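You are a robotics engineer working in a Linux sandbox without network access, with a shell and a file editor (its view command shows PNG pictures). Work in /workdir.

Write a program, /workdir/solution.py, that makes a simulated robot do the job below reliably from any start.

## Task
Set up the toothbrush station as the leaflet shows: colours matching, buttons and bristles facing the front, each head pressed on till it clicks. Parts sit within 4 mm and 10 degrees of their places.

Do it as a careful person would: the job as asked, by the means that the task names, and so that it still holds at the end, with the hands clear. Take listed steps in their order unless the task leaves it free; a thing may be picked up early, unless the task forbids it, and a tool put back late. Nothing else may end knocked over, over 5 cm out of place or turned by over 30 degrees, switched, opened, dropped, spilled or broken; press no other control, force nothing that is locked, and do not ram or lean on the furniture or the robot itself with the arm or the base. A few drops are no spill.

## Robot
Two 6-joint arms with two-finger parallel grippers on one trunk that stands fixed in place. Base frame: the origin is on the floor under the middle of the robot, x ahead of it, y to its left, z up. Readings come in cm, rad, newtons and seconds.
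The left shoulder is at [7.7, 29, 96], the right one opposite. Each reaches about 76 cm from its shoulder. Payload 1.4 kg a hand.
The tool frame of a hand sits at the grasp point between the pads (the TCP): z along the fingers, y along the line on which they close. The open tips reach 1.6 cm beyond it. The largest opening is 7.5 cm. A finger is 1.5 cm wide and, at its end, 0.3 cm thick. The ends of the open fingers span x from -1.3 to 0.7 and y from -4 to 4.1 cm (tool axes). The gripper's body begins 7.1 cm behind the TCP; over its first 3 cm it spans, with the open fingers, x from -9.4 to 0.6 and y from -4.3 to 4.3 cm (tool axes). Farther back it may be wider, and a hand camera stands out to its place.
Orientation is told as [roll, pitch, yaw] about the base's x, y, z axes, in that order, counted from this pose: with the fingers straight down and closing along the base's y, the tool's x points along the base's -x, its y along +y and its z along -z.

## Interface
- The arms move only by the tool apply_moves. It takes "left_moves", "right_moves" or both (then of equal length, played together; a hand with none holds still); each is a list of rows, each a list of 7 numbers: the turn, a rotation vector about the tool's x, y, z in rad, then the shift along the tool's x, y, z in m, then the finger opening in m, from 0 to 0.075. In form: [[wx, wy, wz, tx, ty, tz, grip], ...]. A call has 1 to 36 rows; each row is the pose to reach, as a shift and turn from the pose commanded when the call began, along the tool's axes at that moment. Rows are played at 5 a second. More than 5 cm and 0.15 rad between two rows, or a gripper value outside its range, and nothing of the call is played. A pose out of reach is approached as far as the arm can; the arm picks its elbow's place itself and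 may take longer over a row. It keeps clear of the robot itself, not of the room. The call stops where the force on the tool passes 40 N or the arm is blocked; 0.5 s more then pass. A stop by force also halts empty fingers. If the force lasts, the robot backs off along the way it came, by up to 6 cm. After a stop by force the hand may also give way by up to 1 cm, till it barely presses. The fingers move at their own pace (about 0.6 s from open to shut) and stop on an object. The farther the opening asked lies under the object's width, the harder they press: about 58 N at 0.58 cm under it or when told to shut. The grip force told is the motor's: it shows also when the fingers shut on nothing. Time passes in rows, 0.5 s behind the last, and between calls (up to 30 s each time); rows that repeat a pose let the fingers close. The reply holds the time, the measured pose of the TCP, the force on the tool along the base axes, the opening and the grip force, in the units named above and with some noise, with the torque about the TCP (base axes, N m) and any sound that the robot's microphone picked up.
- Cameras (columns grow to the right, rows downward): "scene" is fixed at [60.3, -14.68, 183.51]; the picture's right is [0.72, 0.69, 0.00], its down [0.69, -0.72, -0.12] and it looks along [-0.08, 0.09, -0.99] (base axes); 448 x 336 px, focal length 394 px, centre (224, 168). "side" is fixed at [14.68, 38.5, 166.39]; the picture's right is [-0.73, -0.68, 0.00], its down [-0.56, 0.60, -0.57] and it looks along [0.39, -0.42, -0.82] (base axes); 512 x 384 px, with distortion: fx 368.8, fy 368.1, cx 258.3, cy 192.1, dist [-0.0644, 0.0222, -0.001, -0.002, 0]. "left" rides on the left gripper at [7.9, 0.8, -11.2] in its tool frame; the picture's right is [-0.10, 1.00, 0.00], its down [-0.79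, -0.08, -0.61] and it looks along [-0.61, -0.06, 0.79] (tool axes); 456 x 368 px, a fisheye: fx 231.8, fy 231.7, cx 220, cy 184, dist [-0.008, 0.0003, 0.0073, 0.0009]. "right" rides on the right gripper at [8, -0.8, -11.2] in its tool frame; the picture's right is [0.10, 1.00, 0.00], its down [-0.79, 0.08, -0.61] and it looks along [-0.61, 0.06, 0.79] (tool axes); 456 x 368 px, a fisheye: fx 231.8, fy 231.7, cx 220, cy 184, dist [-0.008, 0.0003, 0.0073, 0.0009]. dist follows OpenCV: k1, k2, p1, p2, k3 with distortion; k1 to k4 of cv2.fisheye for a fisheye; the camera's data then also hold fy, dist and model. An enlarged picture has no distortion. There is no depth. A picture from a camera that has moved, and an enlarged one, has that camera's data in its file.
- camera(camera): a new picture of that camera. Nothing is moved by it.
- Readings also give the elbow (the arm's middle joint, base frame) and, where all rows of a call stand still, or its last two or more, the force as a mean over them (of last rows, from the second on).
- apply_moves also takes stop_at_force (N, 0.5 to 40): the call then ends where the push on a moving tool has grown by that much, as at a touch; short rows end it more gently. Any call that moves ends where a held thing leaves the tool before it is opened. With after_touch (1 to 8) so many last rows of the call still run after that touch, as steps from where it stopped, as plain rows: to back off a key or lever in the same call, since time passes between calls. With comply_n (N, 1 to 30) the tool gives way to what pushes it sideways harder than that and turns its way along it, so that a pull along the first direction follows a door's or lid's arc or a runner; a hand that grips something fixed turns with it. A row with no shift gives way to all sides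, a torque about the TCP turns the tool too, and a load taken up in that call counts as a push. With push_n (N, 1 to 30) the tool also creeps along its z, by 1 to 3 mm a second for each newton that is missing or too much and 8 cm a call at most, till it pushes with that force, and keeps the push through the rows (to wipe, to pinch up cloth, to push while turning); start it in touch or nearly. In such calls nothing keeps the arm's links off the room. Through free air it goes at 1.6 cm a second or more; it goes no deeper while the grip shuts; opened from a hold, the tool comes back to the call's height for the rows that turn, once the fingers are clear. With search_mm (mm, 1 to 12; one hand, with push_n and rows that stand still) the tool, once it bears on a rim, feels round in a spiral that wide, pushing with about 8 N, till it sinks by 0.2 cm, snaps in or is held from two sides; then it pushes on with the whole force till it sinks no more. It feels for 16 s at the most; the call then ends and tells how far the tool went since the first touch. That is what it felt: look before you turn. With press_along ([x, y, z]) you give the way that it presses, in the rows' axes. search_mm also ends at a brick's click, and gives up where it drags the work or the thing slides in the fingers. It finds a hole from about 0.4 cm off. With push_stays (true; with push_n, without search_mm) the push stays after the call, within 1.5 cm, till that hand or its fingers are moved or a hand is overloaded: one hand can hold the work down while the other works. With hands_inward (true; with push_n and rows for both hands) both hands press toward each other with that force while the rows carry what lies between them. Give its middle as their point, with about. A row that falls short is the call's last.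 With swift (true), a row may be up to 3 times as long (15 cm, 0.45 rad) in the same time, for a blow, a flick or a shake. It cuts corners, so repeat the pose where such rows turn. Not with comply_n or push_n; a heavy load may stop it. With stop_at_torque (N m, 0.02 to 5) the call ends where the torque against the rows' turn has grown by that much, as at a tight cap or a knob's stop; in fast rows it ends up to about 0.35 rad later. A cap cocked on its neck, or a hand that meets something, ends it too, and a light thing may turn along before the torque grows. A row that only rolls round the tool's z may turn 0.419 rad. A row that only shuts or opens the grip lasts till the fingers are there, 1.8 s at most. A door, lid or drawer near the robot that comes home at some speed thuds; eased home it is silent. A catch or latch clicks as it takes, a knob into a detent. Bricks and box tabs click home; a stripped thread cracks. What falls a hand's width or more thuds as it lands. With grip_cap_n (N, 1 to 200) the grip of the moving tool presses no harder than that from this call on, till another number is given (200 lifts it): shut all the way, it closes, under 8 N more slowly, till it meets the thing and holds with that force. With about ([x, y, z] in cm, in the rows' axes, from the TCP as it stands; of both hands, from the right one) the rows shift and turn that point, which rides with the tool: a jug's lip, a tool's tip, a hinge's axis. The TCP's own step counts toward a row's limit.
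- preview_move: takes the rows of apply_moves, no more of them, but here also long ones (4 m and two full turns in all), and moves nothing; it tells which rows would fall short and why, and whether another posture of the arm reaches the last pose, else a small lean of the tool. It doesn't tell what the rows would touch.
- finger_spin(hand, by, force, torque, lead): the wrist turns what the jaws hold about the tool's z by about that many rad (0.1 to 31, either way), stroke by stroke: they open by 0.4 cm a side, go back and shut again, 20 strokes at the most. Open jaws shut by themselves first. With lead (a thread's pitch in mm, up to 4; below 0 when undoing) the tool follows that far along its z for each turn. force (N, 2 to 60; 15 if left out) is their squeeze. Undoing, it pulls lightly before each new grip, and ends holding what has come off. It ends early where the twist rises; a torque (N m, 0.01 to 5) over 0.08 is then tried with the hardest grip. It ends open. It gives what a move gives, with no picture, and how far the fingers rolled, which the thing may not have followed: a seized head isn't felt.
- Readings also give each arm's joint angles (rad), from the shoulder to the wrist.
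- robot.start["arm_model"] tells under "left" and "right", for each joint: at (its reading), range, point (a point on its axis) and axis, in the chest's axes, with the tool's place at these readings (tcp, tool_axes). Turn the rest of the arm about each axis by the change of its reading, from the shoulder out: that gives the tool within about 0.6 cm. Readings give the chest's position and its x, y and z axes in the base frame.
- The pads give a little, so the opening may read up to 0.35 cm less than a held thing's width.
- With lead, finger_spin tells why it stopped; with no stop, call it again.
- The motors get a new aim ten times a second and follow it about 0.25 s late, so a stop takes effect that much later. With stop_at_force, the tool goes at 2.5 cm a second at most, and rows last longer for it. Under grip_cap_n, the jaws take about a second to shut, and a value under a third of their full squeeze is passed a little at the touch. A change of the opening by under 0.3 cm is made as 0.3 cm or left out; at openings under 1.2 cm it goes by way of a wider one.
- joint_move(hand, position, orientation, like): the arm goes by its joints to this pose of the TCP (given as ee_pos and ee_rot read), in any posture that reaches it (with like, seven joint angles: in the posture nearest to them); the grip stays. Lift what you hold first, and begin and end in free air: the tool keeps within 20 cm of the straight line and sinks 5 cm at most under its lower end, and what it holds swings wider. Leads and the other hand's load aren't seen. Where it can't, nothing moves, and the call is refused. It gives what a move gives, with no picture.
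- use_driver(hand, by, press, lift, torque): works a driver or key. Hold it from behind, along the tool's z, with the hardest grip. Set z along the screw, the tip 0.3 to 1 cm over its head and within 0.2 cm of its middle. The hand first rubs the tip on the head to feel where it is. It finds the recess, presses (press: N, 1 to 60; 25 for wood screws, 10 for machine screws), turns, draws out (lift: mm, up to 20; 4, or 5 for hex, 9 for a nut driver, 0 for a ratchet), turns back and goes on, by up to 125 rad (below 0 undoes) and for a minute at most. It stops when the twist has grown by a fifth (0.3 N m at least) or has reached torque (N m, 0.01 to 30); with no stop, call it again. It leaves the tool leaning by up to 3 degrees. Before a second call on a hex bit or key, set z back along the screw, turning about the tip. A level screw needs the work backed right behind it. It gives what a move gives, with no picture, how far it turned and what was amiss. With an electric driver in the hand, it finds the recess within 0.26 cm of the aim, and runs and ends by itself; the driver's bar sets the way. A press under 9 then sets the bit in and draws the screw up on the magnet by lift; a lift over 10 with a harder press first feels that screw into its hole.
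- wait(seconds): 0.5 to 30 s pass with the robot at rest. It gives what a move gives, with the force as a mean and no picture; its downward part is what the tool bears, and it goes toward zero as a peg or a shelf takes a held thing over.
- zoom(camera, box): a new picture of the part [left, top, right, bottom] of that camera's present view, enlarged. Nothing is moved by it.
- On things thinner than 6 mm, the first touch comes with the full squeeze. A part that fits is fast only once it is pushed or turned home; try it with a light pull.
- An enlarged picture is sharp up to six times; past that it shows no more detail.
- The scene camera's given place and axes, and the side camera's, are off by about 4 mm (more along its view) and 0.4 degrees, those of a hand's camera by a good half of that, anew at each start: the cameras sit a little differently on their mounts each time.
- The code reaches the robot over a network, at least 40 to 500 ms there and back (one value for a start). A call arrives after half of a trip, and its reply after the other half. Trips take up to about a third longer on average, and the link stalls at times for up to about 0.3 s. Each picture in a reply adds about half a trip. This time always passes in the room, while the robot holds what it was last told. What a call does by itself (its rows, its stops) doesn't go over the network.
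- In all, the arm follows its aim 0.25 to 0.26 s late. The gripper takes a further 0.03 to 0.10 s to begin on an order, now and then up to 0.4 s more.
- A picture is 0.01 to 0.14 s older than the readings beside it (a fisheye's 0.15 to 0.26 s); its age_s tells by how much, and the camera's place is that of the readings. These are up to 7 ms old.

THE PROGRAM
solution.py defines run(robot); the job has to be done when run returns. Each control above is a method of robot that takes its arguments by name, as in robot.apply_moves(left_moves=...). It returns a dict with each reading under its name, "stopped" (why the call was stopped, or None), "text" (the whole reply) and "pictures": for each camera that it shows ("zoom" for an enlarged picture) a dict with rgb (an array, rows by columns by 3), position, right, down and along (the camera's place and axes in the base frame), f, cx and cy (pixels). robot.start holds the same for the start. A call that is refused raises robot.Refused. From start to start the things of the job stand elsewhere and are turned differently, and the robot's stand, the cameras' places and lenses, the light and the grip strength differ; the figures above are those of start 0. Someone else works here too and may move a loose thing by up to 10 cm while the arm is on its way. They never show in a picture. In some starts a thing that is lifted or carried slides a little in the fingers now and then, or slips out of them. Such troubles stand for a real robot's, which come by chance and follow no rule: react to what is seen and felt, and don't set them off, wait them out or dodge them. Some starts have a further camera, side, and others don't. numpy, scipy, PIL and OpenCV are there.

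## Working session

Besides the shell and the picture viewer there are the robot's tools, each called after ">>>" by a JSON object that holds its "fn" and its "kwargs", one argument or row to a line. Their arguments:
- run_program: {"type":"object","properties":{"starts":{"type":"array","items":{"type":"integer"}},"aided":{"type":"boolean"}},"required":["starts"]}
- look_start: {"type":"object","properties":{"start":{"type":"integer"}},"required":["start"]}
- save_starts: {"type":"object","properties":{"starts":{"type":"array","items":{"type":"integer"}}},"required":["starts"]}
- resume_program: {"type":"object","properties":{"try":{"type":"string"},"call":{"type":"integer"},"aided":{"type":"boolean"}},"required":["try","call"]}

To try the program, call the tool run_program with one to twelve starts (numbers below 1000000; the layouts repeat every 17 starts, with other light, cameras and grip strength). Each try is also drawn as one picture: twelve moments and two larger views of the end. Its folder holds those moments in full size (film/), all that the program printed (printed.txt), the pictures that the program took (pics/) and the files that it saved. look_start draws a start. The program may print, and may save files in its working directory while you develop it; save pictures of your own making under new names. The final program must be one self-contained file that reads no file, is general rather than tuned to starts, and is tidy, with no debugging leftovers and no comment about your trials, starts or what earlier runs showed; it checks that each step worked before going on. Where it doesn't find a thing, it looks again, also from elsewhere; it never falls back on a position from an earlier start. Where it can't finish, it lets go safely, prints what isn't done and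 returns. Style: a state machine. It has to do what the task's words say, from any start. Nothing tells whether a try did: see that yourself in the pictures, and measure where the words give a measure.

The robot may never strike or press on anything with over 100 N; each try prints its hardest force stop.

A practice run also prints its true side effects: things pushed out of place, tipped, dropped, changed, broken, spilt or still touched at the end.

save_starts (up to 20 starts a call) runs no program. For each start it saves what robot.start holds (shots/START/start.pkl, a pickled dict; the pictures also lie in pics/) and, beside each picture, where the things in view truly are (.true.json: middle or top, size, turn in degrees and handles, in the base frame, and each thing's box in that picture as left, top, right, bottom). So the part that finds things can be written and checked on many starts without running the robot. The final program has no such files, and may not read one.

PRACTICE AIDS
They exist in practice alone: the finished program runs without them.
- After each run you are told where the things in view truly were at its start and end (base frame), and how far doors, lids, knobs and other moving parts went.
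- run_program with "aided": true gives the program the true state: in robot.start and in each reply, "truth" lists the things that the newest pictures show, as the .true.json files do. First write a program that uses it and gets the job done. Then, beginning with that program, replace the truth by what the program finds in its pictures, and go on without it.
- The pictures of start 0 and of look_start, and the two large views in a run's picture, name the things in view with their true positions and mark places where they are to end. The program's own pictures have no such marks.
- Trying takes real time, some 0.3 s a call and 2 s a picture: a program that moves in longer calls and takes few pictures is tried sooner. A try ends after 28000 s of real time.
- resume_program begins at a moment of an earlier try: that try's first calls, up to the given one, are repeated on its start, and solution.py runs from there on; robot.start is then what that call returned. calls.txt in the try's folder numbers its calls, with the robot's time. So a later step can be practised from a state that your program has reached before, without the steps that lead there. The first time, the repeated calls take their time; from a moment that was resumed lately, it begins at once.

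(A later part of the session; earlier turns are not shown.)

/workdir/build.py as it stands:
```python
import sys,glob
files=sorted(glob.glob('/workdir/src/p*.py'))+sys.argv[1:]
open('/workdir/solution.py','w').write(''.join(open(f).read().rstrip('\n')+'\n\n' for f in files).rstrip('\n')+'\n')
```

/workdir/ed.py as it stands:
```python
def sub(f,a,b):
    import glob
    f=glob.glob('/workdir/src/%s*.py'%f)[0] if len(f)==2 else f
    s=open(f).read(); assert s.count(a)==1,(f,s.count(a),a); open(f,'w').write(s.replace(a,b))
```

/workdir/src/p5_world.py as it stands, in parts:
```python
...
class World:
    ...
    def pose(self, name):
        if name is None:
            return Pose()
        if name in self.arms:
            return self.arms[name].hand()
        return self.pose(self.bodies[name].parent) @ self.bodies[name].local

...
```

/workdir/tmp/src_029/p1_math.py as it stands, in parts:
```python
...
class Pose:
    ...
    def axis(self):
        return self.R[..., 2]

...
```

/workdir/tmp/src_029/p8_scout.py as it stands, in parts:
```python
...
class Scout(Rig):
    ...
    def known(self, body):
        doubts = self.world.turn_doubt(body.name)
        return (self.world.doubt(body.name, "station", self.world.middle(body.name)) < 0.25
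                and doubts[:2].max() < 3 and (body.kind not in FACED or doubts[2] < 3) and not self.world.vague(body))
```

```bash
cd /workdir && cat src/p2_shapes.py src/p3_picture.py
```

```text
# -------------------------------------------------------------------- shapes

class Edges:
    """Points on edges: place, tangent, outward direction and the colour inside."""

    def __init__(self, place, tangent, outward, colour):
        self.place = np.reshape(place, (-1, 3))
        self.tangent = np.broadcast_to(tangent, self.place.shape)
        self.outward = np.broadcast_to(outward, self.place.shape)
        self.colour = np.broadcast_to(np.asarray(colour, "U8"), len(self.place))

    def __getitem__(self, keep):
        return Edges(self.place[keep], self.tangent[keep], self.outward[keep], self.colour[keep])

    def __len__(self):
        return len(self.place)

    def placed(self, pose):
        return Edges(pose.out(self.place), self.tangent @ pose.R.T, self.outward @ pose.R.T,
                     self.colour)

    @staticmethod
    def join(parts):
        parts = list(parts) or [Edges(np.zeros((0, 3)), EX, EY, "")]
        return Edges(*(np.concatenate([getattr(e, key) for e in parts])
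                       for key in ("place", "tangent", "outward", "colour")))


def spaced(length, step, least=1):
    n = max(least, int(round(length / step)))
    return (np.arange(n) + 0.5) / n


def straight_edge(a, b, outward, colour, step):
    a, b = np.array(a, float), np.array(b, float)
    return Edges(a + spaced(norm(b - a), step)[:, None] * (b - a), unit(b - a), outward, colour)


def round_about(radius, step):
    a = 2 * np.pi * spaced(2 * np.pi * radius, step, 10)
    return np.c_[np.cos(a), np.sin(a), 0 * a], np.c_[-np.sin(a), np.cos(a), 0 * a]


def from_above(points, eye):
    return unit(eye - points)[:, 2] > 0.13


class Lathe:
    """A body of revolution about its z axis. Rows are (z, radius, colour up to the next row).
    plain(points, eye) tells where its outline can be relied on."""

    def __init__(self, rows, pose=None, solid=True, plain=None):
        self.z, self.r = np.array([row[:2] for row in rows], float).T
        self.colours = [row[2] for row in rows[:-1]]
        self.pose, self.solid, self.plain = pose or Pose(), solid, plain
        self.normals = unit(np.c_[np.diff(self.z), -np.diff(self.r)])
        self.centre = self.pose.out((self.z[0] + self.z[-1]) / 2 * EZ)
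        self.size = np.hypot(np.ptp(self.z) / 2, self.r.max())
        self.corners = self.pose.out(np.transpose(combinations(
            *[(-self.r.max(), self.r.max())] * 2, self.z[[0, -1]])))

    def radius_at(self, z):
        return np.interp(z, self.z + 1e-6 * np.arange(len(self.z)), self.r, left=0, right=0)

    def edges(self, eye, step):
        eye = self.pose.into(eye)
        found = Edges.join(self.flanks(eye, step) + self.rims(eye, step))
        return (found[self.plain(found.place, eye)] if self.plain else found).placed(self.pose)

    def flanks(self, eye, step):
        found = []
        for i, colour in enumerate(self.colours):
            across, up = self.normals[i]
            if colour is None or self.z[i + 1] - self.z[i] < 0.25:
                continue
            cos = (self.r[i] - up / across * (eye[2] - self.z[i])) / max(norm(eye[:2]), 1e-6)
            for side in (-1, 1) if abs(cos) < 0.98 else ():
                a = np.arctan2(eye[1], eye[0]) + side * np.arccos(cos)
                e = np.array([np.cos(a), np.sin(a), 0])
                ends = [self.r[k] * e + self.z[k] * EZ for k in (i, i + 1)]
                found.append(straight_edge(*ends, across * e + up * EZ, colour, step))
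        return found

    def rims(self, eye, step):
        found = []
        for i in range(1, len(self.z) - 1):
            e, tangent = round_about(self.r[i], step)
            place = self.r[i] * e + self.z[i] * EZ
            (a0, u0), (a1, u1) = self.normals[i - 1], self.normals[i]
            below, above = a0 * e + u0 * EZ, a1 * e + u1 * EZ
            sees = [((eye - place) * n).sum(1) > 0 for n in (below, above)]
            if a0 * u1 - u0 * a1 > 0:
                for k, colour in enumerate(self.colours[i - 1:i + 1]):
                    if colour:
                        found.append(Edges(place, tangent, below + above, colour)
                                     [sees[k] & ~sees[1 - k]])
        return found

    def hides(self, points, eye, margin):
        """Which points have this body between them and the eye."""
        start = self.pose.into(points)
        way = unit(self.pose.into(eye) - start)
        flat = np.maximum((way[:, :2] ** 2).sum(1), 1e-9)
        nearest = -(start[:, :2] * way[:, :2]).sum(1) / flat
        miss = norm(start[:, :2] + nearest[:, None] * way[:, :2])
        half = np.sqrt(np.maximum((self.r.max() + margin) ** 2 - miss ** 2, 0) / flat)
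        rise = np.where(abs(way[:, 2]) < 1e-6, 1e-6, way[:, 2])
        ends = np.sort((self.z[[0, -1]] - start[:, 2:]) / rise[:, None], axis=1)
        first = np.maximum(np.maximum(nearest - half, ends[:, 0]), 0.05)
        last = np.minimum(np.minimum(nearest + half, ends[:, 1]), norm(eye - points))
        t = first[:, None] + (last - first)[:, None] * np.linspace(0.02, 0.98, 9)
        at = start[:, None] + t[..., None] * way[:, None]
        return (last > first) & (norm(at[..., :2]) < self.radius_at(at[..., 2]) + margin).any(1)

    def skin(self):
        z = np.linspace(self.z[0] + 0.01, self.z[-1] - 0.01, int(np.ptp(self.z) / 1.5) + 2)
        around = round_about(0, 1)[0]
        return self.pose.out(along(self.radius_at(z)[:, None], around) + along(z[:, None], EZ)).reshape(-1, 3)

    def probes(self, colour):
        """Points within its stretches of this colour, and points just outside it."""
        around = round_about(0, 1)[0][::2]
        inner, outer = [], [(self.z[0] - 0.7) * EZ, (self.z[-1] + 0.7) * EZ] * 2
        for low, high, own in zip(self.z, self.z[1:], self.colours):
            for z in low + spaced(high - low, 1.2) * (high - low) if own == colour and high - low > 0.4 else ():
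                around = around @ yawed(36)
                inner += list(0.7 * self.radius_at(z) * around + z * EZ)
                outer += list((self.radius_at(z) + 0.8) * around + z * EZ)
        return self.pose.out(inner), self.pose.out(outer)

    def distance(self, points):
        at = self.pose.into(points)
        z = np.clip(at[..., 2], self.z[0], self.z[-1])
        inner = np.clip(z, self.z[0] + 0.15, self.z[-1] - 0.15)
        radial = norm(at[..., :2]) - self.radius_at(inner)
        beyond = np.maximum(self.z[0] - at[..., 2], at[..., 2] - self.z[-1])
        return (np.hypot(np.maximum(radial, 0), np.maximum(beyond, 0))
                + np.minimum(np.maximum(radial, beyond), 0))


class Block:
    """A box between two corners. It shows its top's edges, or else its outline."""

    def __init__(self, low, high, colour=None, outline=False):
        self.low, self.high = np.array(low, float), np.array(high, float)
        self.colour, self.outline, self.solid = colour, outline, True
        self.centre, self.size = (self.low + self.high) / 2, norm(self.high - self.low) / 2
        self.corners = np.transpose(combinations(*zip(low, high)))

    def edges(self, eye, step):
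        found = []
        for axis in (0, 1) if self.colour else ():
            for side, corner in ((-1, self.low), (1, self.high)):
                a, b = self.low.copy(), self.high.copy()
                a[axis] = b[axis] = corner[axis]
                faces_eye = side * (eye[axis] - corner[axis]) > 0
                a[2] = b[2] = self.low[2] if self.outline and faces_eye else self.high[2]
                found.append(straight_edge(a, b, side * np.eye(3)[axis], self.colour,
                                           step * (3 if self.outline else 1.5)))
        found = Edges.join(found)
        return found[from_above(found.place, eye)]

    def skin(self):
        return self.corners

    def hides(self, points, eye, margin):
        way = eye - points
        way = np.where(abs(way) < 1e-9, 1e-9, way)
        margin = min(margin, -0.05)
        a, b = (self.low - margin - points) / way, (self.high + margin - points) / way
        first, last = np.minimum(a, b).max(1), np.maximum(a, b).min(1)
        return np.minimum(last, 1) > np.maximum(first, 0)

    def distance(self, points):
        d = np.maximum(self.low - points, points - self.high)
        return norm(np.maximum(d, 0)) + np.minimum(d.max(-1), 0)


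class Print:
    """Edges on a surface, given by make(eye, step), which are seen from the side that it faces."""

    solid = False

    def __init__(self, make, facing):
        self.make, self.facing = make, facing

    def edges(self, eye, step):
        found = self.make(eye, step)
        return found[unit(eye - found.place) @ self.facing > 0.35]


def disc_edge(pose, radius, colour, step, inward=False):
    e, tangent = round_about(radius, step)
    return Edges(radius * e, tangent, -e if inward else e, colour).placed(pose)


# The kit's dimensions. A part's origin is the middle of its foot, its z axis points up when
# it stands in its place, and its button or its bristles face its -x. The station's origin is
# the middle of its top, and its front faces its -x.
COLOURS = ("teal", "pink", "yellow")
SOCKETS = [np.array([0.6, y, 0.0]) for y in (10.4, 5.2, 0.0)]
WELLS = {"timer": np.array([0.6, -4.6, 0.0]), "beaker": np.array([0.6, -10.05, 0.0])}
WELL_DEPTH = 2.0
STATION_HEIGHT, BOARD_HEIGHT, BOARD_HALF = 3.0, 1.2, (10, 39)
SHOULDER, COLLAR_TOP, SHAFT_TIP = 13.5, 14.3, 16.3
SEAT_HEIGHT = {"ring": SHOULDER, "head": COLLAR_TOP}
LENGTH = {"handle": SHAFT_TIP, "ring": 0.8, "head": 7.34, "timer": 8.6, "beaker": 8.8}
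WIDTH = {"handle": 2.6, "ring": 2.09, "head": 1.44, "timer": 2.2, "beaker": 5.6}
FACED = ("handle", "head")
FRONT = swing(EZ, -EX)
BRUSH = Pose([0, 0, 6.68], FRONT)


def handle_shape(c):
    def panel(eye, step):
        ends = [straight_edge([-1.29, -0.65, z], [-1.29, 0.65, z], inward, c, step)
                for z, inward in ((4.22, EZ), (10.04, -EZ))]
        sides = [straight_edge([x, y, 4.22], [x, y, 10.04], -np.sign(y) * EY, c, step)
                 for y in (-0.65, 0.65) for x in [-1.13 if y * (eye[1] - y) > 0 else -1.32]
                 if np.sign(y) * eye[1] > 0.5 * eye[0]]
        button = disc_edge(Pose([-1.34, 0, 8.82], FRONT), 0.46, "white", step / 2, inward=True)
        return Edges.join(ends + sides + [button])

    def off_panel(points, _):
        return (points[:, 0] > -0.8) | (abs(points[:, 2] - 7.13) > 3.1)
    return [Lathe([(0, 0, c), (0, 1.17, c), (0.13, 1.3, c), (10.6, 1.3, c), (13.4, 1.06, c),
                   (SHOULDER, 0.96, c), (SHOULDER, 0.6, "pale"), (14.2, 0.6, "pale"),
                   (COLLAR_TOP, 0.5, "pale"), (COLLAR_TOP, 0.195, "any"), (SHAFT_TIP, 0.195, "any"),
                   (SHAFT_TIP, 0, None)], plain=off_panel),
            Print(panel, -EX), Block([-1.45, -0.3, 8.4], [-1.2, 0.3, 9.3])]


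def ring_shape(c):
    return [Lathe([(0, 0, c), (0, 0.92, c), (0.12, 1.045, c), (0.68, 1.045, c), (0.8, 0.92, c), (0.8, 0, None)])]


def head_shape(c):
    def tuft(_, step):
        return disc_edge(BRUSH @ Pose(1.1 * EZ), 0.4, "tuft", step / 2)
    return [Lathe([(0, 0, c), (0, 0.67, c), (0.05, 0.72, c), (2.2, 0.72, c), (5.0, 0.345, c),
                   (6.3, 0.345, None), (6.3, 0, None)]),
            Lathe([(-0.32, 0, c), (-0.32, 0.51, c), (-0.17, 0.66, c), (0.27, 0.66, None), (0.27, 0.6, c),
                   (1.13, 0.6, None), (1.13, 0, None)], BRUSH),
            Print(tuft, -EX)]


def marks_of(kind, colour):
    """Points on a part's surface, with its normals, whose look tells which way the part faces."""
    if kind == "handle":
        angle, z = combinations(np.r_[-15, 0, 15, 45:316:18], np.arange(4.7, 8.2, 0.8))
        outward = -yawed(angle)[..., 0]
        return Edges(1.31 * outward + along(z, EZ), EZ, outward, np.where(angle < 30, "pale", colour))
    if kind == "head":
        around = round_about(0.6, 0.25)[0]
        sides = [Edges(r * around + z * EZ, EZ, around, look) for z, r, look in (
            (0, 0.67, "smooth"), (0.5, 0.61, "rough"), (0.7, 0.61, "rough"), (0.9, 0.61, "rough"))]
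        ends = [Edges(r * around[::k] + z * EZ, EX, np.sign(z) * EZ, look)
                for z, look in ((-0.33, "smooth"), (1.14, "rough")) for r, k in ((0.12, 5), (0.35, 2))]
        return Edges.join(sides + ends).placed(BRUSH)
    return Edges.join([])


def timer_shape(c):
    return [Lathe([(0, 0, "any"), (0, 0.98, c), (0.12, 1.1, c), (1.08, 1.1, c), (1.2, 1.0, None), (7.4, 1.0, c),
                   (7.52, 1.1, c), (8.48, 1.1, c), (8.6, 0.98, "any"), (8.6, 0, None)])]


def beaker_shape(c):
    def mouth(_, step):
        return disc_edge(Pose([0, 0, 8.76]), 2.56, "any", step, inward=True)
    return [Lathe([(0, 0, c), (0, 2.5, c), (0.1, 2.6, c), (8.72, 2.8, c), (8.8, 2.72, c), (8.8, 0, None)]),
            Print(mouth, EZ)]


def station_shape(colours):
    liners = [Lathe([(0, 0, c), (0, 1.8, c), (0.1, 1.8, c), (0.1, 0, None)], Pose(at), False, from_above)
              for at, c in zip(SOCKETS, colours)]
    return [Block([-4.4, -14, -STATION_HEIGHT], [4.4, 14, 0], "white")] + liners


def board_shape():
    cradles = [Block([x - 0.42, y - 1.72, 0], [x + 0.42, y + 1.72, 1.6])
               for x in (-6.2, 0.25) for y in (21.2, 27.4, 33.6)]
    pegs = [Lathe([(0, 0, None), (0, r, None), (height, r, None), (height, 0, None)], Pose([x, y, 0]))
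            for x in (-6, 0, 6) for y, r, height in ((-18.5, 0.8, 0.9), (-25, 0.22, 1.8))]
    return [Block([-10, -39, -BOARD_HEIGHT], [10, 39, 0], "board", outline=True)] + cradles + pegs


def leaflet_shape():
    """The leaflet leans back. Its origin is the middle of its lower edge, and it faces its z."""
    return [Block([0, -21.5, -8], [29.7, 21.5, 0.3])]


def fingers_shape(opening):
    """The outline of the fingers' ends as the hand's own camera sees them, in the tool's axes."""
    corners = np.array([(0.6, 0.68, -1), (0.52, 0.28, 1.6), (0.52, 0, 1.6), (-0.65, 0, 1.6), (-2.67, 0, -1)])
    corners, outward = corners + opening / 2 * EY, (EY, EZ, -EY, -EY)

    def outline(_, step):
        return Edges.join(straight_edge(a * mirror, b * mirror, out * mirror, "dark", step)
                          for a, b, out in zip(corners, corners[1:], outward) for mirror in ((1, 1, 1), (1, -1, 1)))
    return [Print(outline, -EZ)]


PART_SHAPES = {"handle": handle_shape, "ring": ring_shape, "head": head_shape,
               "timer": timer_shape, "beaker": beaker_shape}
LEAFLET_LEAN = turn(np.radians(-63) * EY)

# ------------------------------------------------------------------ pictures

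# hue (degrees), its leeway, and the saturation from which the colour counts at all and fully
HUES = {"teal": (177, 18, 0.17, 0.34), "pink": (343, 16, 0.14, 0.27), "yellow": (47, 10, 0.26, 0.42),
        "purple": (272, 20, 0.20, 0.35), "blue": (208, 13, 0.14, 0.25),
        "tuft": (205, 20, 0.12, 0.30), "wood": (33, 8, 0.18, 0.32)}


def white_balance(rgb):
    """The gains that turn the brightest pale parts of a picture grey."""
    pixels = cv2.blur(np.float32(rgb), (5, 5)).reshape(-1, 3)
    pixels = pixels[(pixels.min(1) > 0.7 * pixels.max(1)) & (pixels.max(1) < 250)]
    if len(pixels) < 500:
        return np.ones(3)
    white = pixels[np.argsort(-pixels.min(1))[:max(len(pixels) // 25, 200)]].mean(0)
    return white.mean() / white


def camera_pose(data):
    axes = np.array([data["right"], data["down"], data["along"]]).T
    return Pose(data["position"], Rotation.from_matrix(axes).as_matrix())


class View:
    """The geometry of an undistorted picture."""

    def __init__(self, f, centre, size, eye):
        self.f, self.centre, self.size, self.eye = f, centre, size, eye

    def project(self, points):
        at = self.eye.into(points)
        return self.f * at[..., :2] / np.maximum(at[..., 2:], 0.5) + self.centre

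    def quick_pixels(self, points):
        """As project, for a large float32 array of rows by columns by 3."""
        at = cv2.transform(points, np.c_[self.eye.R.T, -self.eye.p @ self.eye.R])
        return at[..., :2] * (np.float32(self.f) / np.maximum(at[..., 2:], np.float32(0.5))) + np.float32(self.centre)

    def rays(self, pixels):
        flat = (np.asarray(pixels, float) - self.centre) / self.f
        return unit(np.concatenate([flat, np.ones_like(flat[..., :1])], -1) @ self.eye.R.T)

    def on_level(self, pixels, z):
        way = self.rays(pixels)
        return self.eye.p + way * (z - self.eye.p[2]) / np.minimum(way[..., 2:], -1e-3)

    def shows(self, points, border=4):
        at = self.project(points)
        return ((at > border) & (at < self.size - 1 - border)).all(-1) & (
            self.eye.into(points)[..., 2] > 1)

    @staticmethod
    def sample(image, pixels):
        at = np.float32(pixels)
        return cv2.remap(image, at[..., 0], at[..., 1], cv2.INTER_LINEAR,
                         borderMode=cv2.BORDER_REPLICATE)

    def across(self, edges):
        """For each edge point: its pixel, the unit step outward across the edge in the picture,
        and how many pixels it moves that way for a cm along each axis."""
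        at = self.project(edges.place)
        along = unit(self.project(edges.place + 0.01 * edges.tangent) - at)
        normal = np.c_[-along[:, 1], along[:, 0]]
        rate = np.stack([((self.project(edges.place + 0.01 * e) - at) * normal).sum(1) / 0.01
                         for e in np.eye(3)], 1)
        side = np.where((rate * edges.outward).sum(1) < 0, -1, 1)[:, None]
        return at, normal * side, rate * side


class Picture(View):
    """An undistorted picture, with a map of how well each pixel matches each colour."""

    def __init__(self, data, gains=1.0):
        super().__init__(data["f"], np.array([data["cx"], data["cy"]]) - 0.5,
                         np.array(data["rgb"].shape[1::-1]), camera_pose(data))
        self.rgb = cv2.GaussianBlur(np.float32(data["rgb"] / 255 * gains), (0, 0), 0.7)
        self.light = cv2.GaussianBlur(np.float32(data["rgb"] / 255 * gains) ** 2.2, (0, 0), 0.7)
        self.hue, self.saturation, self.value = cv2.split(cv2.cvtColor(self.rgb, cv2.COLOR_RGB2HSV))
        self.maps = {}
        self.grain = np.median(norm(self.rgb[::4, 1:] - self.rgb[::4, :-1]))

    def edge_distances(self):
        """For each of eight directions: how far each pixel is from an edge that faces that way."""
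        smooth = cv2.GaussianBlur(self.rgb, (0, 0), 1.0)
        slopes = np.stack([cv2.Sobel(smooth, cv2.CV_32F, k, 1 - k) for k in (1, 0)], -1)
        dx, dy = np.take_along_axis(slopes, dot(slopes, slopes).argmax(2)[..., None, None], 2)[:, :, 0].T
        least = 1000 * max(0.025, 6 * self.grain)
        edges = cv2.Canny(np.int16(1000 * dx.T), np.int16(1000 * dy.T), least, 1.6 * least, L2gradient=True)
        facing = np.degrees(2 * np.arctan2(dy.T, dx.T))
        return np.stack([cv2.distanceTransform(np.uint8((edges == 0) | (abs(wrapped(facing - 45 * k)) > 42)),
                                               cv2.DIST_L2, 3) for k in range(8)])

    def edge_distance(self, pixels, normals):
        facing = np.round(heading(normals) / 22.5).astype(int) % 8
        x, y = np.moveaxis(np.int32(np.clip(pixels + 0.5, 0, self.size - 1)), -1, 0)
        return self.edge_distances[facing, y, x]

    def match(self, colour):
        if colour not in self.maps:
            if colour in HUES:
                hue, leeway, low, high = HUES[colour]
                found = (ramp(abs(wrapped(self.hue - hue)), 1.6 * leeway, leeway)
                         * ramp(self.saturation, low, high) * ramp(self.value, 0.05, 0.12))
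                if colour in ("yellow", "wood"):
                    yellowish = ramp(self.hue + 22 * self.saturation, 47, 52)
                    found *= yellowish if colour == "yellow" else 1 - yellowish
            elif colour == "board":
                found = 1 - self.match("wood")
            elif colour == "dark":
                found = ramp(-np.log10(self.value + 0.01), 0.1, 1.1)
            elif colour == "white":
                found = ramp(self.saturation, 0.3, 0.18) * ramp(self.value, 0.2, 1.0) * 1.6
            elif colour == "pale":
                found = 0.8 * ramp(self.saturation * ramp(self.value, 0.1, 0.25), 0.36, 0.18)
            elif colour == "rough":
                shade = np.log(self.rgb.mean(2) + 0.05)
                ripple = cv2.GaussianBlur(abs(shade - cv2.GaussianBlur(shade, (0, 0), 1.5)), (0, 0), 2.0)
                found = ramp(cv2.morphologyEx(ripple, cv2.MORPH_OPEN, np.ones((9, 9))), 0.018, 0.04)
            elif colour == "smooth":
                found = 1 - self.match("rough")
            elif colour == "cream":
                warmth = (self.rgb[..., 0] - self.rgb[..., 1]) / (self.value + 0.02)
                found = ramp(self.saturation, 0.26, 0.16) * ramp(warmth, -0.05, -0.02) * ramp(self.value, 0.15, 0.25)
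            else:
                found = np.ones_like(self.value)
            self.maps[colour] = np.float32(found)
        return self.maps[colour]

    def find_edges(self, edges, reach):
        """For each edge point: how far outward (px) the edge truly lies, how sharp it is and how
        well its colours fit (both 0 to 1), whether it is too dark or too like its
        background to show, and its rate."""
        at, normal, rate = self.across(edges)
        steps = np.arange(-reach - 5, reach + 3.01, 0.5)
        line = at[:, None] + steps[:, None] * normal[:, None]
        aside = normal[:, None, ::-1] * (1, -1)
        light = sum(self.sample(self.light, line[:, 4:] + k * aside) for k in (-1.2, 0, 1.2)) / 3
        rgb = light ** (1 / 2.2)
        match = np.zeros(line.shape[:2])
        for colour in set(edges.colour):
            match[edges.colour == colour] = self.sample(self.match(colour), line[edges.colour == colour])
        contrast = norm(rgb[:, 7:-5] - rgb[:, 5:-7])
        inside, outside = np.maximum(match[:, 6:-10], 0.7 * match[:, :-16]), match[:, 14:-2]
        glossy = edges.colour == "blue"
        if glossy.any():
            deep = self.sample(self.match("blue"), (at - along(0.9 * norm(rate), normal))[glossy, None])
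            inside[glossy] = np.maximum(inside[glossy], 0.7 * deep)
        fits = ramp(inside - outside, 0, 0.4)
        plain = np.isin(edges.colour, ("pale", "any"))
        fits[plain] = np.maximum(fits[plain], 0.6 * ramp(inside[plain], 0, 0.2))
        steps = steps[10:-6]
        peak = np.zeros(contrast.shape, bool)
        peak[:, 1:-1] = (contrast[:, 1:-1] >= contrast[:, :-2]) & (contrast[:, 1:-1] > contrast[:, 2:])
        score = np.sqrt(contrast) * (0.15 + fits) * peak * (1 - 0.4 * (steps / reach) ** 2)
        i, j = np.arange(len(at)), np.clip(score.argmax(1), 1, len(steps) - 2)
        near = light[i[:, None], j[:, None] + np.arange(2, 11)]
        share = (near * (rgb[i, j + 9] - rgb[i, j + 3])[:, None]).sum(2)
        slope = np.maximum(np.diff(share, axis=1), 1e-9) ** 2
        offset = steps[j] + slope @ np.arange(-1.75, 1.8, 0.5) / slope.sum(1)
        sharp = ramp(contrast[i, j] / max(self.grain, 0.003), 1.5, 4.5) * peak[i, j]
        blended = (match[:, np.abs(np.arange(match.shape[1]) - 2 * reach - 10) <= 5].min(1) > 0.6) & ~plain
        blended |= rgb.max((1, 2)) < 0.17
        return offset, sharp, ramp(fits[i, j], 0.05, 0.35), blended, rate


class Photo(View):
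    """What the album keeps of a picture: the posture it was taken in, the pixels that nothing
    covered, and where it shows the colours of the table and the parts."""

    def __init__(self, picture, arm, uncovered):
        super().__init__(picture.f, picture.centre, picture.size, picture.eye)
        self.arm, self.q, self.uncovered = arm, arm.q, np.float16(uncovered)
        self.maps = {colour: np.uint8(255 * picture.match(colour))
                     for colour in COLOURS + ("cream", "purple", "blue", "wood")}
```

```bash
cd /workdir && python3 - <<'E'
from ed import sub
sub('p1','''import enum
''','''"""Sets up the toothbrush station as its leaflet shows: the handles into the sockets of their colours,
then the rings, the heads, the sand timer and the beaker.

A state machine (Task, at the end) takes one part at a time: it finds, fetches, carries, aligns,
inserts, presses and releases it, and looks whether it sits. Everything is measured by fitting the
outlines of known shapes to pictures from the hands' cameras. One Kalman filter (World) keeps the
poses of all things together with the errors of both arms, and a Planner chooses grasps and paths
that keep clear of what is known. Where no one grasp leads to a part's seat, the part is put down on
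the way and taken anew.
"""

import enum
''')
sub('p8','''                return (5 * (way[:, 2] + 0.95 - 0.25 * abs(pose.axis[2])) ** 2 - 0.5 * way @ face + (way @ pose.axis) ** 2
                        + sum(''','''                return (5 * (way[:, 2] + 0.95 - 0.25 * abs(pose.axis[2])) ** 2 - 0.5 * way @ face
                        + (way @ pose.axis) ** 2 + sum(''')
E
awk 'length>120{print FILENAME": "FNR": "length}' src/*.py; python3 build.py dev.py x5.py; cat x5.py; python3 -c "import solution"
```

```text
MOST_SETBACKS=14
```

>>> {"fn": "run_program", "kwargs": {
  "starts": [79,80,81,82,83,84,85,86,87,88,89,90],
  "aided": true
}}

```text
start 79: the program ran to its end; ended at 1891 s after 1057 calls; force stops 0; side effects: none; picture: runs/030_start79/film.png
truly, at the start (base frame, cm): toothbrush handle middle [53.0, 41.4, 77.0], turned -90.0 degrees; name ring middle [47.0, -4.5, 76.5], turned -90.0 degrees; toothbrush handle middle [53.0, 35.2, 77.0], turned -90.0 degrees; name ring middle [59.0, -4.5, 76.5], turned -90.0 degrees; toothbrush handle middle [53.0, 47.6, 77.0], turned -90.0 degrees; name ring middle [53.0, -4.5, 76.5], turned -90.0 degrees; sand timer middle [38.7, -8.3, 75.1], turned -90.0 degrees; rinsing beaker middle [51.4, -16.6, 79.6], turned -103.0 degrees; brush head middle [58.8, -11.0, 78.9], turned -80.0 degrees; brush head middle [52.8, -11.0, 78.9], turned -98.0 degrees; brush head middle [46.8, -11.0, 78.9], turned -86.0 degrees; bathroom door middle [5.0, 81.9, 99.9], turned to 0.0 degrees (shut 0.0, open 100.0); toothbrush station middle [52.0, 14.0, 76.7], turned -90.0 degrees; toothbrush board middle [53.0, 14.0, 75.4], turned -90.0 degrees
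truly, at the end (base frame, cm): toothbrush handle middle [52.6, 24.5, 84.3], turned -90.0 degrees; name ring middle [52.6, 24.5, 90.1], turned -68.0 degrees; toothbrush handle middle [52.6, 19.3, 84.3], turned -90.0 degrees; name ring middle [52.6, 19.3, 90.1], turned -146.0 degrees; toothbrush handle middle [52.7, 14.2, 84.3], turned -90.0 degrees; name ring middle [52.7, 14.1, 90.1], turned -140.0 degrees; sand timer middle [52.6, 9.5, 80.5], turned 116.0 degrees; rinsing beaker middle [52.7, 4.0, 80.6], turned -110.0 degrees; brush head middle [52.5, 14.2, 94.2], turned -90.0 degrees; brush head middle [52.4, 19.3, 94.2], turned -88.0 degrees; brush head middle [52.4, 24.5, 94.2], turned -90.0 degrees
truly, parts that move: bathroom door turns from 0 (shut) to 100 (open) degrees: 0 at the start, 0 to 0 on the way, 0 at the end
Setback: stopped in row 7 (left hand): the held thing left the tool; the commanded pose is now the measured one
Setback: stopped in row 7 (left hand): the held thing left the tool; the commanded pose is now the measured one
Setback: stopped in row 10 (left hand): the held thing left the tool; the commanded pose is now the measured one
The station is set up.

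start 80: the program ran to its end; ended at 1214 s after 819 calls; force stops 0; side effects: none; picture: runs/030_start80/film.png
truly, at the start (base frame, cm): toothbrush handle middle [48.0, 31.4, 77.0], turned -90.0 degrees; name ring middle [42.0, -14.5, 76.5], turned -90.0 degrees; toothbrush handle middle [48.0, 25.2, 77.0], turned -90.0 degrees; name ring middle [54.0, -14.5, 76.5], turned -90.0 degrees; toothbrush handle middle [48.0, 37.6, 77.0], turned -90.0 degrees; name ring middle [48.0, -14.5, 76.5], turned -90.0 degrees; sand timer middle [33.0, -11.8, 75.1], turned -91.0 degrees; rinsing beaker middle [66.2, -17.2, 76.7], turned -91.0 degrees; brush head middle [53.8, -21.0, 78.9], turned -80.0 degrees; brush head middle [47.8, -21.0, 78.9], turned -98.0 degrees; brush head middle [41.8, -21.0, 78.9], turned -86.0 degrees; toothbrush station middle [47.0, 4.0, 76.7], turned -90.0 degrees; toothbrush board middle [48.0, 4.0, 75.4], turned -90.0 degrees
truly, at the end (base frame, cm): toothbrush handle middle [47.7, 14.5, 84.3], turned -90.0 degrees; name ring middle [47.6, 14.5, 90.1], turned -137.0 degrees; toothbrush handle middle [47.7, 9.3, 84.3], turned -91.0 degrees; name ring middle [47.7, 9.2, 90.1], turned -4.0 degrees; toothbrush handle middle [47.7, 4.1, 84.3], turned -91.0 degrees; name ring middle [47.7, 4.1, 90.1], turned -59.0 degrees; sand timer middle [47.6, -0.6, 80.5], turned -95.0 degrees; rinsing beaker middle [47.7, -6.0, 80.6], turned -113.0 degrees; brush head middle [47.5, 4.1, 94.2], turned -90.0 degrees; brush head middle [47.5, 9.2, 94.2], turned -85.0 degrees; brush head middle [47.5, 14.5, 94.2], turned -92.0 degrees; bathroom door middle [0.0, 71.9, 99.9], turned to 0.0 degrees (shut 0.0, open 100.0)
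truly, parts that move: bathroom door turns from 0 (shut) to 100 (open) degrees: 0 at the start, 0 to 0 on the way, 0 at the end
Setback: stopped in row 11 (right hand): the held thing left the tool; the commanded pose is now the measured one
The station is set up.

start 81: the program ran to its end; ended at 1027 s after 676 calls; force stops 0; side effects: none; picture: runs/030_start81/film.png
truly, at the start (base frame, cm): toothbrush handle middle [43.0, 36.4, 77.0], turned -90.0 degrees; name ring middle [37.0, -9.5, 76.5], turned -90.0 degrees; toothbrush handle middle [43.0, 30.2, 77.0], turned -90.0 degrees; name ring middle [49.0, -9.5, 76.5], turned -90.0 degrees; toothbrush handle middle [43.0, 42.6, 77.0], turned -90.0 degrees; name ring middle [43.0, -9.5, 76.5], turned -90.0 degrees; sand timer middle [45.1, -25.7, 79.5], turned -46.0 degrees; rinsing beaker middle [34.0, -22.2, 79.6], turned -36.0 degrees; brush head middle [48.8, -16.0, 78.9], turned -80.0 degrees; brush head middle [42.8, -16.0, 78.9], turned -98.0 degrees; brush head middle [36.8, -16.0, 78.9], turned -86.0 degrees; toothbrush station middle [42.0, 9.0, 76.7], turned -90.0 degrees; toothbrush board middle [43.0, 9.0, 75.4], turned -90.0 degrees; toothbrush leaflet middle [67.1, 20.6, 87.3], turned -95.0 degrees
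truly, at the end (base frame, cm): toothbrush handle middle [42.8, 19.4, 84.3], turned -92.0 degrees; name ring middle [42.9, 19.5, 90.1], turned -96.0 degrees; toothbrush handle middle [42.8, 14.3, 84.3], turned -92.0 degrees; name ring middle [42.8, 14.3, 90.1], turned -126.0 degrees; toothbrush handle middle [42.7, 9.0, 84.3], turned -91.0 degrees; name ring middle [42.7, 9.0, 90.1], turned -90.0 degrees; sand timer middle [42.8, 4.5, 80.5], turned 48.0 degrees; rinsing beaker middle [42.8, -1.1, 80.6], turned 34.0 degrees; brush head middle [42.6, 14.3, 94.2], turned -91.0 degrees; brush head middle [42.5, 9.0, 94.2], turned -91.0 degrees; brush head middle [42.6, 19.4, 94.2], turned -90.0 degrees
The station is set up.

start 82: the program ran to its end; ended at 1079 s after 660 calls; force stops 0; side effects: none; picture: runs/030_start82/film.png
truly, at the start (base frame, cm): toothbrush handle middle [48.0, 31.4, 77.0], turned -90.0 degrees; name ring middle [42.0, -14.5, 76.5], turned -90.0 degrees; toothbrush handle middle [48.0, 25.2, 77.0], turned -90.0 degrees; name ring middle [54.0, -14.5, 76.5], turned -90.0 degrees; toothbrush handle middle [48.0, 37.6, 77.0], turned -90.0 degrees; name ring middle [48.0, -14.5, 76.5], turned -90.0 degrees; sand timer middle [55.5, -30.6, 79.5], turned 45.0 degrees; rinsing beaker middle [46.8, -31.1, 79.6], turned -179.0 degrees; brush head middle [53.8, -21.0, 78.9], turned -80.0 degrees; brush head middle [47.8, -21.0, 78.9], turned -98.0 degrees; brush head middle [41.8, -21.0, 78.9], turned -86.0 degrees; toothbrush station middle [47.0, 4.0, 76.7], turned -90.0 degrees; toothbrush board middle [48.0, 4.0, 75.4], turned -90.0 degrees
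truly, at the end (base frame, cm): toothbrush handle middle [47.6, 14.6, 84.3], turned -92.0 degrees; name ring middle [47.5, 14.5, 90.1], turned -143.0 degrees; toothbrush handle middle [47.6, 9.2, 84.3], turned -90.0 degrees; name ring middle [47.6, 9.2, 90.1], turned -85.0 degrees; toothbrush handle middle [47.7, 4.1, 84.3], turned -91.0 degrees; name ring middle [47.7, 4.0, 90.1], turned -72.0 degrees; sand timer middle [47.5, -0.5, 80.5], turned -158.0 degrees; rinsing beaker middle [47.5, -6.0, 80.6], turned -49.0 degrees; brush head middle [47.4, 9.2, 94.2], turned -90.0 degrees; brush head middle [47.5, 4.1, 94.2], turned -89.0 degrees; brush head middle [47.4, 14.6, 94.2], turned -90.0 degrees; bathroom door middle [0.0, 71.9, 99.9], turned to 0.0 degrees (shut 0.0, open 100.0)
truly, parts that move: bathroom door turns from 0 (shut) to 100 (open) degrees: 0 at the start, 0 to 0 on the way, 0 at the end
The station is set up.

start 83: the program ran to its end; ended at 1469 s after 825 calls; force stops 0; side effects: none; picture: runs/030_start83/film.png
truly, at the start (base frame, cm): toothbrush handle middle [53.0, 26.4, 77.0], turned -90.0 degrees; name ring middle [47.0, -19.5, 76.5], turned -90.0 degrees; toothbrush handle middle [53.0, 20.2, 77.0], turned -90.0 degrees; name ring middle [59.0, -19.5, 76.5], turned -90.0 degrees; toothbrush handle middle [53.0, 32.6, 77.0], turned -90.0 degrees; name ring middle [53.0, -19.5, 76.5], turned -90.0 degrees; sand timer middle [49.2, -30.7, 79.5], turned -98.0 degrees; rinsing beaker middle [40.1, -34.1, 78.4], turned 12.0 degrees; brush head middle [58.8, -26.0, 78.9], turned -80.0 degrees; brush head middle [52.8, -26.0, 78.9], turned -98.0 degrees; brush head middle [46.8, -26.0, 78.9], turned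 -86.0 degrees; toothbrush station middle [52.0, -1.0, 76.7], turned -90.0 degrees; toothbrush board middle [53.0, -1.0, 75.4], turned -90.0 degrees
truly, at the end (base frame, cm): toothbrush handle middle [52.7, 9.5, 84.3], turned -89.0 degrees; name ring middle [52.7, 9.5, 90.1], turned -57.0 degrees; toothbrush handle middle [52.6, 4.3, 84.3], turned -89.0 degrees; name ring middle [52.5, 4.3, 90.1], turned -79.0 degrees; toothbrush handle middle [52.6, -0.9, 84.3], turned -89.0 degrees; name ring middle [52.6, -0.9, 90.1], turned -102.0 degrees; sand timer middle [52.7, -5.5, 80.5], turned -47.0 degrees; rinsing beaker middle [52.6, -11.1, 80.6], turned -178.0 degrees; brush head middle [52.4, -0.9, 94.2], turned -89.0 degrees; brush head middle [52.5, 9.5, 94.2], turned -91.0 degrees; brush head middle [52.4, 4.3, 94.2], turned -92.0 degrees; bathroom door middle [5.0, 66.9, 99.9], turned to 0.0 degrees (shut 0.0, open 100.0)
truly, parts that move: bathroom door turns from 0 (shut) to 100 (open) degrees: 0 at the start, 0 to 0 on the way, 0 at the end
Setback: stopped in row 7 (left hand): the held thing left the tool; the commanded pose is now the measured one
The station is set up.

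start 84: the program ran to its end; ended at 1491 s after 815 calls; force stops 0; side effects: none; picture: runs/030_start84/film.png
truly, at the start (base frame, cm): toothbrush handle middle [48.0, 26.4, 77.0], turned -90.0 degrees; name ring middle [42.0, -19.5, 76.5], turned -90.0 degrees; toothbrush handle middle [48.0, 20.2, 77.0], turned -90.0 degrees; name ring middle [54.0, -19.5, 76.5], turned -90.0 degrees; toothbrush handle middle [48.0, 32.6, 77.0], turned -90.0 degrees; name ring middle [48.0, -19.5, 76.5], turned -90.0 degrees; sand timer middle [56.4, -30.2, 79.5], turned 16.0 degrees; rinsing beaker middle [34.9, -30.0, 78.4], turned 74.0 degrees; brush head middle [53.8, -26.0, 78.9], turned -80.0 degrees; brush head middle [47.8, -26.0, 78.9], turned -98.0 degrees; brush head middle [41.8, -26.0, 78.9], turned -86.0 degrees; bathroom door middle [0.0, 66.9, 99.9], turned to 0.0 degrees (shut 0.0, open 100.0)
truly, at the end (base frame, cm): toothbrush handle middle [47.7, 9.4, 84.3], turned -90.0 degrees; name ring middle [47.7, 9.5, 90.1], turned -73.0 degrees; toothbrush handle middle [47.6, 4.2, 84.3], turned -90.0 degrees; name ring middle [47.6, 4.2, 90.1], turned -21.0 degrees; toothbrush handle middle [47.6, -0.8, 84.3], turned -86.0 degrees; name ring middle [47.6, -0.8, 90.1], turned -45.0 degrees; sand timer middle [47.7, -5.6, 80.5], turned 143.0 degrees; rinsing beaker middle [47.7, -11.1, 80.6], turned 68.0 degrees; brush head middle [47.6, -0.7, 94.2], turned 172.0 degrees; brush head middle [47.5, 9.4, 94.2], turned -90.0 degrees; brush head middle [47.4, 4.3, 94.2], turned -90.0 degrees; bathroom door middle [0.0, 66.9, 99.9], turned to 0.0 degrees (shut 0.0, open 100.0)
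truly, parts that move: bathroom door turns from 0 (shut) to 100 (open) degrees: 0 at the start, 0 to 0 on the way, 0 at the end
Setback: a move was out of the right arm's reach
Setback: a move was out of the right arm's reach
Not done: head for the yellow handle

start 85: the program ran to its end; ended at 1150 s after 783 calls; force stops 0; side effects: none; picture: runs/030_start85/film.png
truly, at the start (base frame, cm): toothbrush handle middle [53.0, 26.4, 77.0], turned -90.0 degrees; name ring middle [47.0, -19.5, 76.5], turned -90.0 degrees; toothbrush handle middle [53.0, 20.2, 77.0], turned -90.0 degrees; name ring middle [59.0, -19.5, 76.5], turned -90.0 degrees; toothbrush handle middle [53.0, 32.6, 77.0], turned -90.0 degrees; name ring middle [53.0, -19.5, 76.5], turned -90.0 degrees; sand timer middle [64.8, -32.9, 78.3], turned -176.0 degrees; rinsing beaker middle [49.3, -31.9, 79.6], turned -19.0 degrees; brush head middle [58.8, -26.0, 78.9], turned -80.0 degrees; brush head middle [52.8, -26.0, 78.9], turned -98.0 degrees; brush head middle [46.8, -26.0, 78.9], turned -86.0 degrees; toothbrush station middle [52.0, -1.0, 76.7], turned -90.0 degrees; toothbrush board middle [53.0, -1.0, 75.4], turned -90.0 degrees
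truly, at the end (base frame, cm): toothbrush handle middle [52.6, 9.4, 84.3], turned -89.0 degrees; name ring middle [52.6, 9.5, 90.1], turned -52.0 degrees; toothbrush handle middle [52.6, 4.4, 84.3], turned -88.0 degrees; name ring middle [52.6, 4.4, 90.1], turned -36.0 degrees; toothbrush handle middle [52.6, -1.0, 84.3], turned -91.0 degrees; name ring middle [52.6, -1.0, 90.1], turned -47.0 degrees; sand timer middle [52.5, -5.5, 80.5], turned -131.0 degrees; rinsing beaker middle [52.7, -11.0, 80.6], turned 120.0 degrees; brush head middle [52.4, -1.0, 94.2], turned -92.0 degrees; brush head middle [52.4, 4.4, 94.2], turned -92.0 degrees; brush head middle [52.4, 9.4, 94.2], turned -91.0 degrees; bathroom door middle [5.0, 66.9, 99.9], turned to 0.0 degrees (shut 0.0, open 100.0)
truly, parts that move: bathroom door turns from 0 (shut) to 100 (open) degrees: 0 at the start, 0 to 0 on the way, 0 at the end
The station is set up.

start 86: the program ran to its end; ended at 1127 s after 697 calls; force stops 0; side effects: none; picture: runs/030_start86/film.png
truly, at the start (base frame, cm): toothbrush handle middle [48.0, 36.4, 77.0], turned -90.0 degrees; name ring middle [42.0, -9.5, 76.5], turned -90.0 degrees; toothbrush handle middle [48.0, 30.2, 77.0], turned -90.0 degrees; name ring middle [54.0, -9.5, 76.5], turned -90.0 degrees; toothbrush handle middle [48.0, 42.6, 77.0], turned -90.0 degrees; name ring middle [48.0, -9.5, 76.5], turned -90.0 degrees; sand timer middle [35.4, -26.5, 78.3], turned 125.0 degrees; rinsing beaker middle [65.9, -30.4, 76.7], turned 87.0 degrees; brush head middle [53.8, -16.0, 78.9], turned -80.0 degrees; brush head middle [47.8, -16.0, 78.9], turned -98.0 degrees; brush head middle [41.8, -16.0, 78.9], turned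 -86.0 degrees; toothbrush station middle [47.0, 9.0, 76.7], turned -90.0 degrees; toothbrush board middle [48.0, 9.0, 75.4], turned -90.0 degrees
truly, at the end (base frame, cm): toothbrush handle middle [47.7, 19.5, 84.3], turned -91.0 degrees; name ring middle [47.6, 19.5, 90.1], turned -131.0 degrees; toothbrush handle middle [47.7, 14.3, 84.3], turned -90.0 degrees; name ring middle [47.7, 14.2, 90.1], turned -157.0 degrees; toothbrush handle middle [47.7, 9.1, 84.3], turned -91.0 degrees; name ring middle [47.7, 9.1, 90.1], turned -145.0 degrees; sand timer middle [47.6, 4.5, 80.5], turned 152.0 degrees; rinsing beaker middle [47.6, -1.0, 80.6], turned 148.0 degrees; brush head middle [47.5, 19.5, 94.2], turned -88.0 degrees; brush head middle [47.5, 9.1, 94.2], turned -91.0 degrees; brush head middle [47.5, 14.3, 94.2], turned -91.0 degrees
Setback: the timer is not where it was
The station is set up.

start 87: the program ran to its end; ended at 1397 s after 773 calls; force stops 0; side effects: none; picture: runs/030_start87/film.png
truly, at the start (base frame, cm): toothbrush handle middle [48.0, 36.4, 77.0], turned -90.0 degrees; name ring middle [42.0, -9.5, 76.5], turned -90.0 degrees; toothbrush handle middle [48.0, 30.2, 77.0], turned -90.0 degrees; name ring middle [54.0, -9.5, 76.5], turned -90.0 degrees; toothbrush handle middle [48.0, 42.6, 77.0], turned -90.0 degrees; name ring middle [48.0, -9.5, 76.5], turned -90.0 degrees; sand timer middle [62.6, -9.9, 75.1], turned 91.0 degrees; rinsing beaker middle [46.9, -24.1, 79.6], turned 69.0 degrees; brush head middle [53.8, -16.0, 78.9], turned -80.0 degrees; brush head middle [47.8, -16.0, 78.9], turned -98.0 degrees; brush head middle [41.8, -16.0, 78.9], turned -86.0 degrees; toothbrush station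 middle [47.0, 9.0, 76.7], turned -90.0 degrees; toothbrush board middle [48.0, 9.0, 75.4], turned -90.0 degrees; toothbrush leaflet middle [76.2, 17.2, 87.3], turned -70.0 degrees
truly, at the end (base frame, cm): toothbrush handle middle [47.7, 19.5, 84.3], turned -90.0 degrees; name ring middle [47.6, 19.4, 90.1], turned -77.0 degrees; toothbrush handle middle [47.7, 14.2, 84.3], turned -91.0 degrees; name ring middle [47.7, 14.2, 90.1], turned -61.0 degrees; toothbrush handle middle [47.6, 9.0, 84.3], turned -92.0 degrees; name ring middle [47.6, 9.0, 90.1], turned -124.0 degrees; sand timer middle [47.6, 4.5, 80.5], turned -73.0 degrees; rinsing beaker middle [47.5, -1.0, 80.6], turned 152.0 degrees; brush head middle [47.4, 9.0, 94.2], turned -86.0 degrees; brush head middle [47.5, 14.2, 94.2], turned -89.0 degrees; brush head middle [47.5, 19.4, 94.2], turned -84.0 degrees; bathroom door middle [0.0, 76.9, 99.9], turned to 0.0 degrees (shut 0.0, open 100.0)
truly, parts that move: bathroom door turns from 0 (shut) to 100 (open) degrees: 0 at the start, 0 to 0 on the way, 0 at the end
Setback: the fingers did not shut on the pink handle
The station is set up.

start 88: the program ran to its end; ended at 1151 s after 627 calls; force stops 0; side effects: none; picture: runs/030_start88/film.png
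truly, at the start (base frame, cm): toothbrush handle middle [43.0, 41.4, 77.0], turned -90.0 degrees; name ring middle [37.0, -4.5, 76.5], turned -90.0 degrees; toothbrush handle middle [43.0, 35.2, 77.0], turned -90.0 degrees; name ring middle [49.0, -4.5, 76.5], turned -90.0 degrees; toothbrush handle middle [43.0, 47.6, 77.0], turned -90.0 degrees; name ring middle [43.0, -4.5, 76.5], turned -90.0 degrees; sand timer middle [45.8, -17.1, 79.5], turned 89.0 degrees; rinsing beaker middle [29.4, -19.1, 78.4], turned -91.0 degrees; brush head middle [48.8, -11.0, 78.9], turned -80.0 degrees; brush head middle [42.8, -11.0, 78.9], turned -98.0 degrees; brush head middle [36.8, -11.0, 78.9], turned -86.0 degrees; toothbrush station middle [42.0, 14.0, 76.7], turned -90.0 degrees; toothbrush board middle [43.0, 14.0, 75.4], turned -90.0 degrees
truly, at the end (base frame, cm): toothbrush handle middle [42.7, 24.5, 84.3], turned -91.0 degrees; name ring middle [42.7, 24.5, 90.1], turned -113.0 degrees; toothbrush handle middle [42.6, 19.3, 84.3], turned -91.0 degrees; name ring middle [42.6, 19.2, 90.1], turned -154.0 degrees; toothbrush handle middle [42.6, 14.1, 84.3], turned -89.0 degrees; name ring middle [42.6, 14.1, 90.1], turned -173.0 degrees; sand timer middle [42.6, 9.6, 80.5], turned -144.0 degrees; rinsing beaker middle [42.6, 3.9, 80.6], turned -51.0 degrees; brush head middle [42.4, 19.3, 94.2], turned -91.0 degrees; brush head middle [42.4, 14.1, 94.2], turned -89.0 degrees; brush head middle [42.5, 24.5, 94.2], turned -88.0 degrees; toothbrush station middle [42.0, 14.0, 76.7], turned -90.0 degrees; toothbrush board middle [43.0, 14.0, 75.4], turned -90.0 degrees
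The station is set up.

start 89: the program ran to its end; ended at 1150 s after 771 calls; force stops 0; side effects: none; picture: runs/030_start89/film.png
truly, at the start (base frame, cm): toothbrush handle middle [53.0, 26.4, 77.0], turned -90.0 degrees; name ring middle [47.0, -19.5, 76.5], turned -90.0 degrees; toothbrush handle middle [53.0, 20.2, 77.0], turned -90.0 degrees; name ring middle [59.0, -19.5, 76.5], turned -90.0 degrees; toothbrush handle middle [53.0, 32.6, 77.0], turned -90.0 degrees; name ring middle [53.0, -19.5, 76.5], turned -90.0 degrees; sand timer middle [68.0, -27.9, 75.1], turned 89.0 degrees; rinsing beaker middle [38.8, -26.3, 78.4], turned 46.0 degrees; brush head middle [58.8, -26.0, 78.9], turned -80.0 degrees; brush head middle [52.8, -26.0, 78.9], turned -98.0 degrees; brush head middle [46.8, -26.0, 78.9], turned -86.0 degrees; toothbrush station middle [52.0, -1.0, 76.7], turned -90.0 degrees; toothbrush board middle [53.0, -1.0, 75.4], turned -90.0 degrees
truly, at the end (base frame, cm): toothbrush handle middle [52.6, 9.4, 84.3], turned -90.0 degrees; name ring middle [52.6, 9.4, 90.1], turned -38.0 degrees; toothbrush handle middle [52.6, 4.2, 84.3], turned -89.0 degrees; name ring middle [52.5, 4.2, 90.1], turned -61.0 degrees; toothbrush handle middle [52.7, -1.0, 84.3], turned -91.0 degrees; name ring middle [52.7, -0.9, 90.1], turned -21.0 degrees; sand timer middle [52.5, -5.5, 80.5], turned 117.0 degrees; rinsing beaker middle [52.7, -11.0, 80.6], turned 167.0 degrees; brush head middle [52.5, -1.0, 94.2], turned -88.0 degrees; brush head middle [52.3, 4.3, 94.2], turned -91.0 degrees; brush head middle [52.4, 9.5, 94.2], turned -93.0 degrees; bathroom door middle [5.0, 66.9, 99.9], turned to 0.0 degrees (shut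 0.0, open 100.0)
truly, parts that move: bathroom door turns from 0 (shut) to 100 (open) degrees: 0 at the start, 0 to 0 on the way, 0 at the end
Setback: the timer is not where it was
The station is set up.

start 90: the program ran to its end; ended at 1193 s after 734 calls; force stops 0; side effects: none; picture: runs/030_start90/film.png
truly, at the start (base frame, cm): toothbrush handle middle [43.0, 36.4, 77.0], turned -90.0 degrees; name ring middle [37.0, -9.5, 76.5], turned -90.0 degrees; toothbrush handle middle [43.0, 30.2, 77.0], turned -90.0 degrees; name ring middle [49.0, -9.5, 76.5], turned -90.0 degrees; toothbrush handle middle [43.0, 42.6, 77.0], turned -90.0 degrees; name ring middle [43.0, -9.5, 76.5], turned -90.0 degrees; sand timer middle [29.3, -24.0, 78.3], turned 11.0 degrees; rinsing beaker middle [36.8, -23.9, 79.6], turned 150.0 degrees; brush head middle [48.8, -16.0, 78.9], turned -80.0 degrees; brush head middle [42.8, -16.0, 78.9], turned -98.0 degrees; brush head middle [36.8, -16.0, 78.9], turned -86.0 degrees; toothbrush station middle [42.0, 9.0, 76.7], turned -90.0 degrees; toothbrush board middle [43.0, 9.0, 75.4], turned -90.0 degrees; toothbrush leaflet middle [69.9, 21.3, 87.3], turned -80.0 degrees
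truly, at the end (base frame, cm): toothbrush handle middle [42.7, 19.5, 84.3], turned -90.0 degrees; name ring middle [42.6, 19.5, 90.1], turned 82.0 degrees; toothbrush handle middle [42.6, 14.3, 84.3], turned -91.0 degrees; name ring middle [42.7, 14.3, 90.1], turned -123.0 degrees; toothbrush handle middle [42.6, 9.1, 84.3], turned -90.0 degrees; name ring middle [42.6, 9.1, 90.1], turned -145.0 degrees; sand timer middle [42.6, 4.6, 80.5], turned 135.0 degrees; rinsing beaker middle [42.6, -1.1, 80.6], turned -155.0 degrees; brush head middle [42.4, 9.1, 94.2], turned -86.0 degrees; brush head middle [42.4, 14.3, 94.2], turned -89.0 degrees; brush head middle [42.5, 19.5, 94.2], turned -89.0 degrees; toothbrush station middle [42.0, 9.0, 76.7], turned -90.0 degrees
Setback: stopped in row 6 (left hand): the held thing left the tool; the commanded pose is now the measured one
The station is set up.
```

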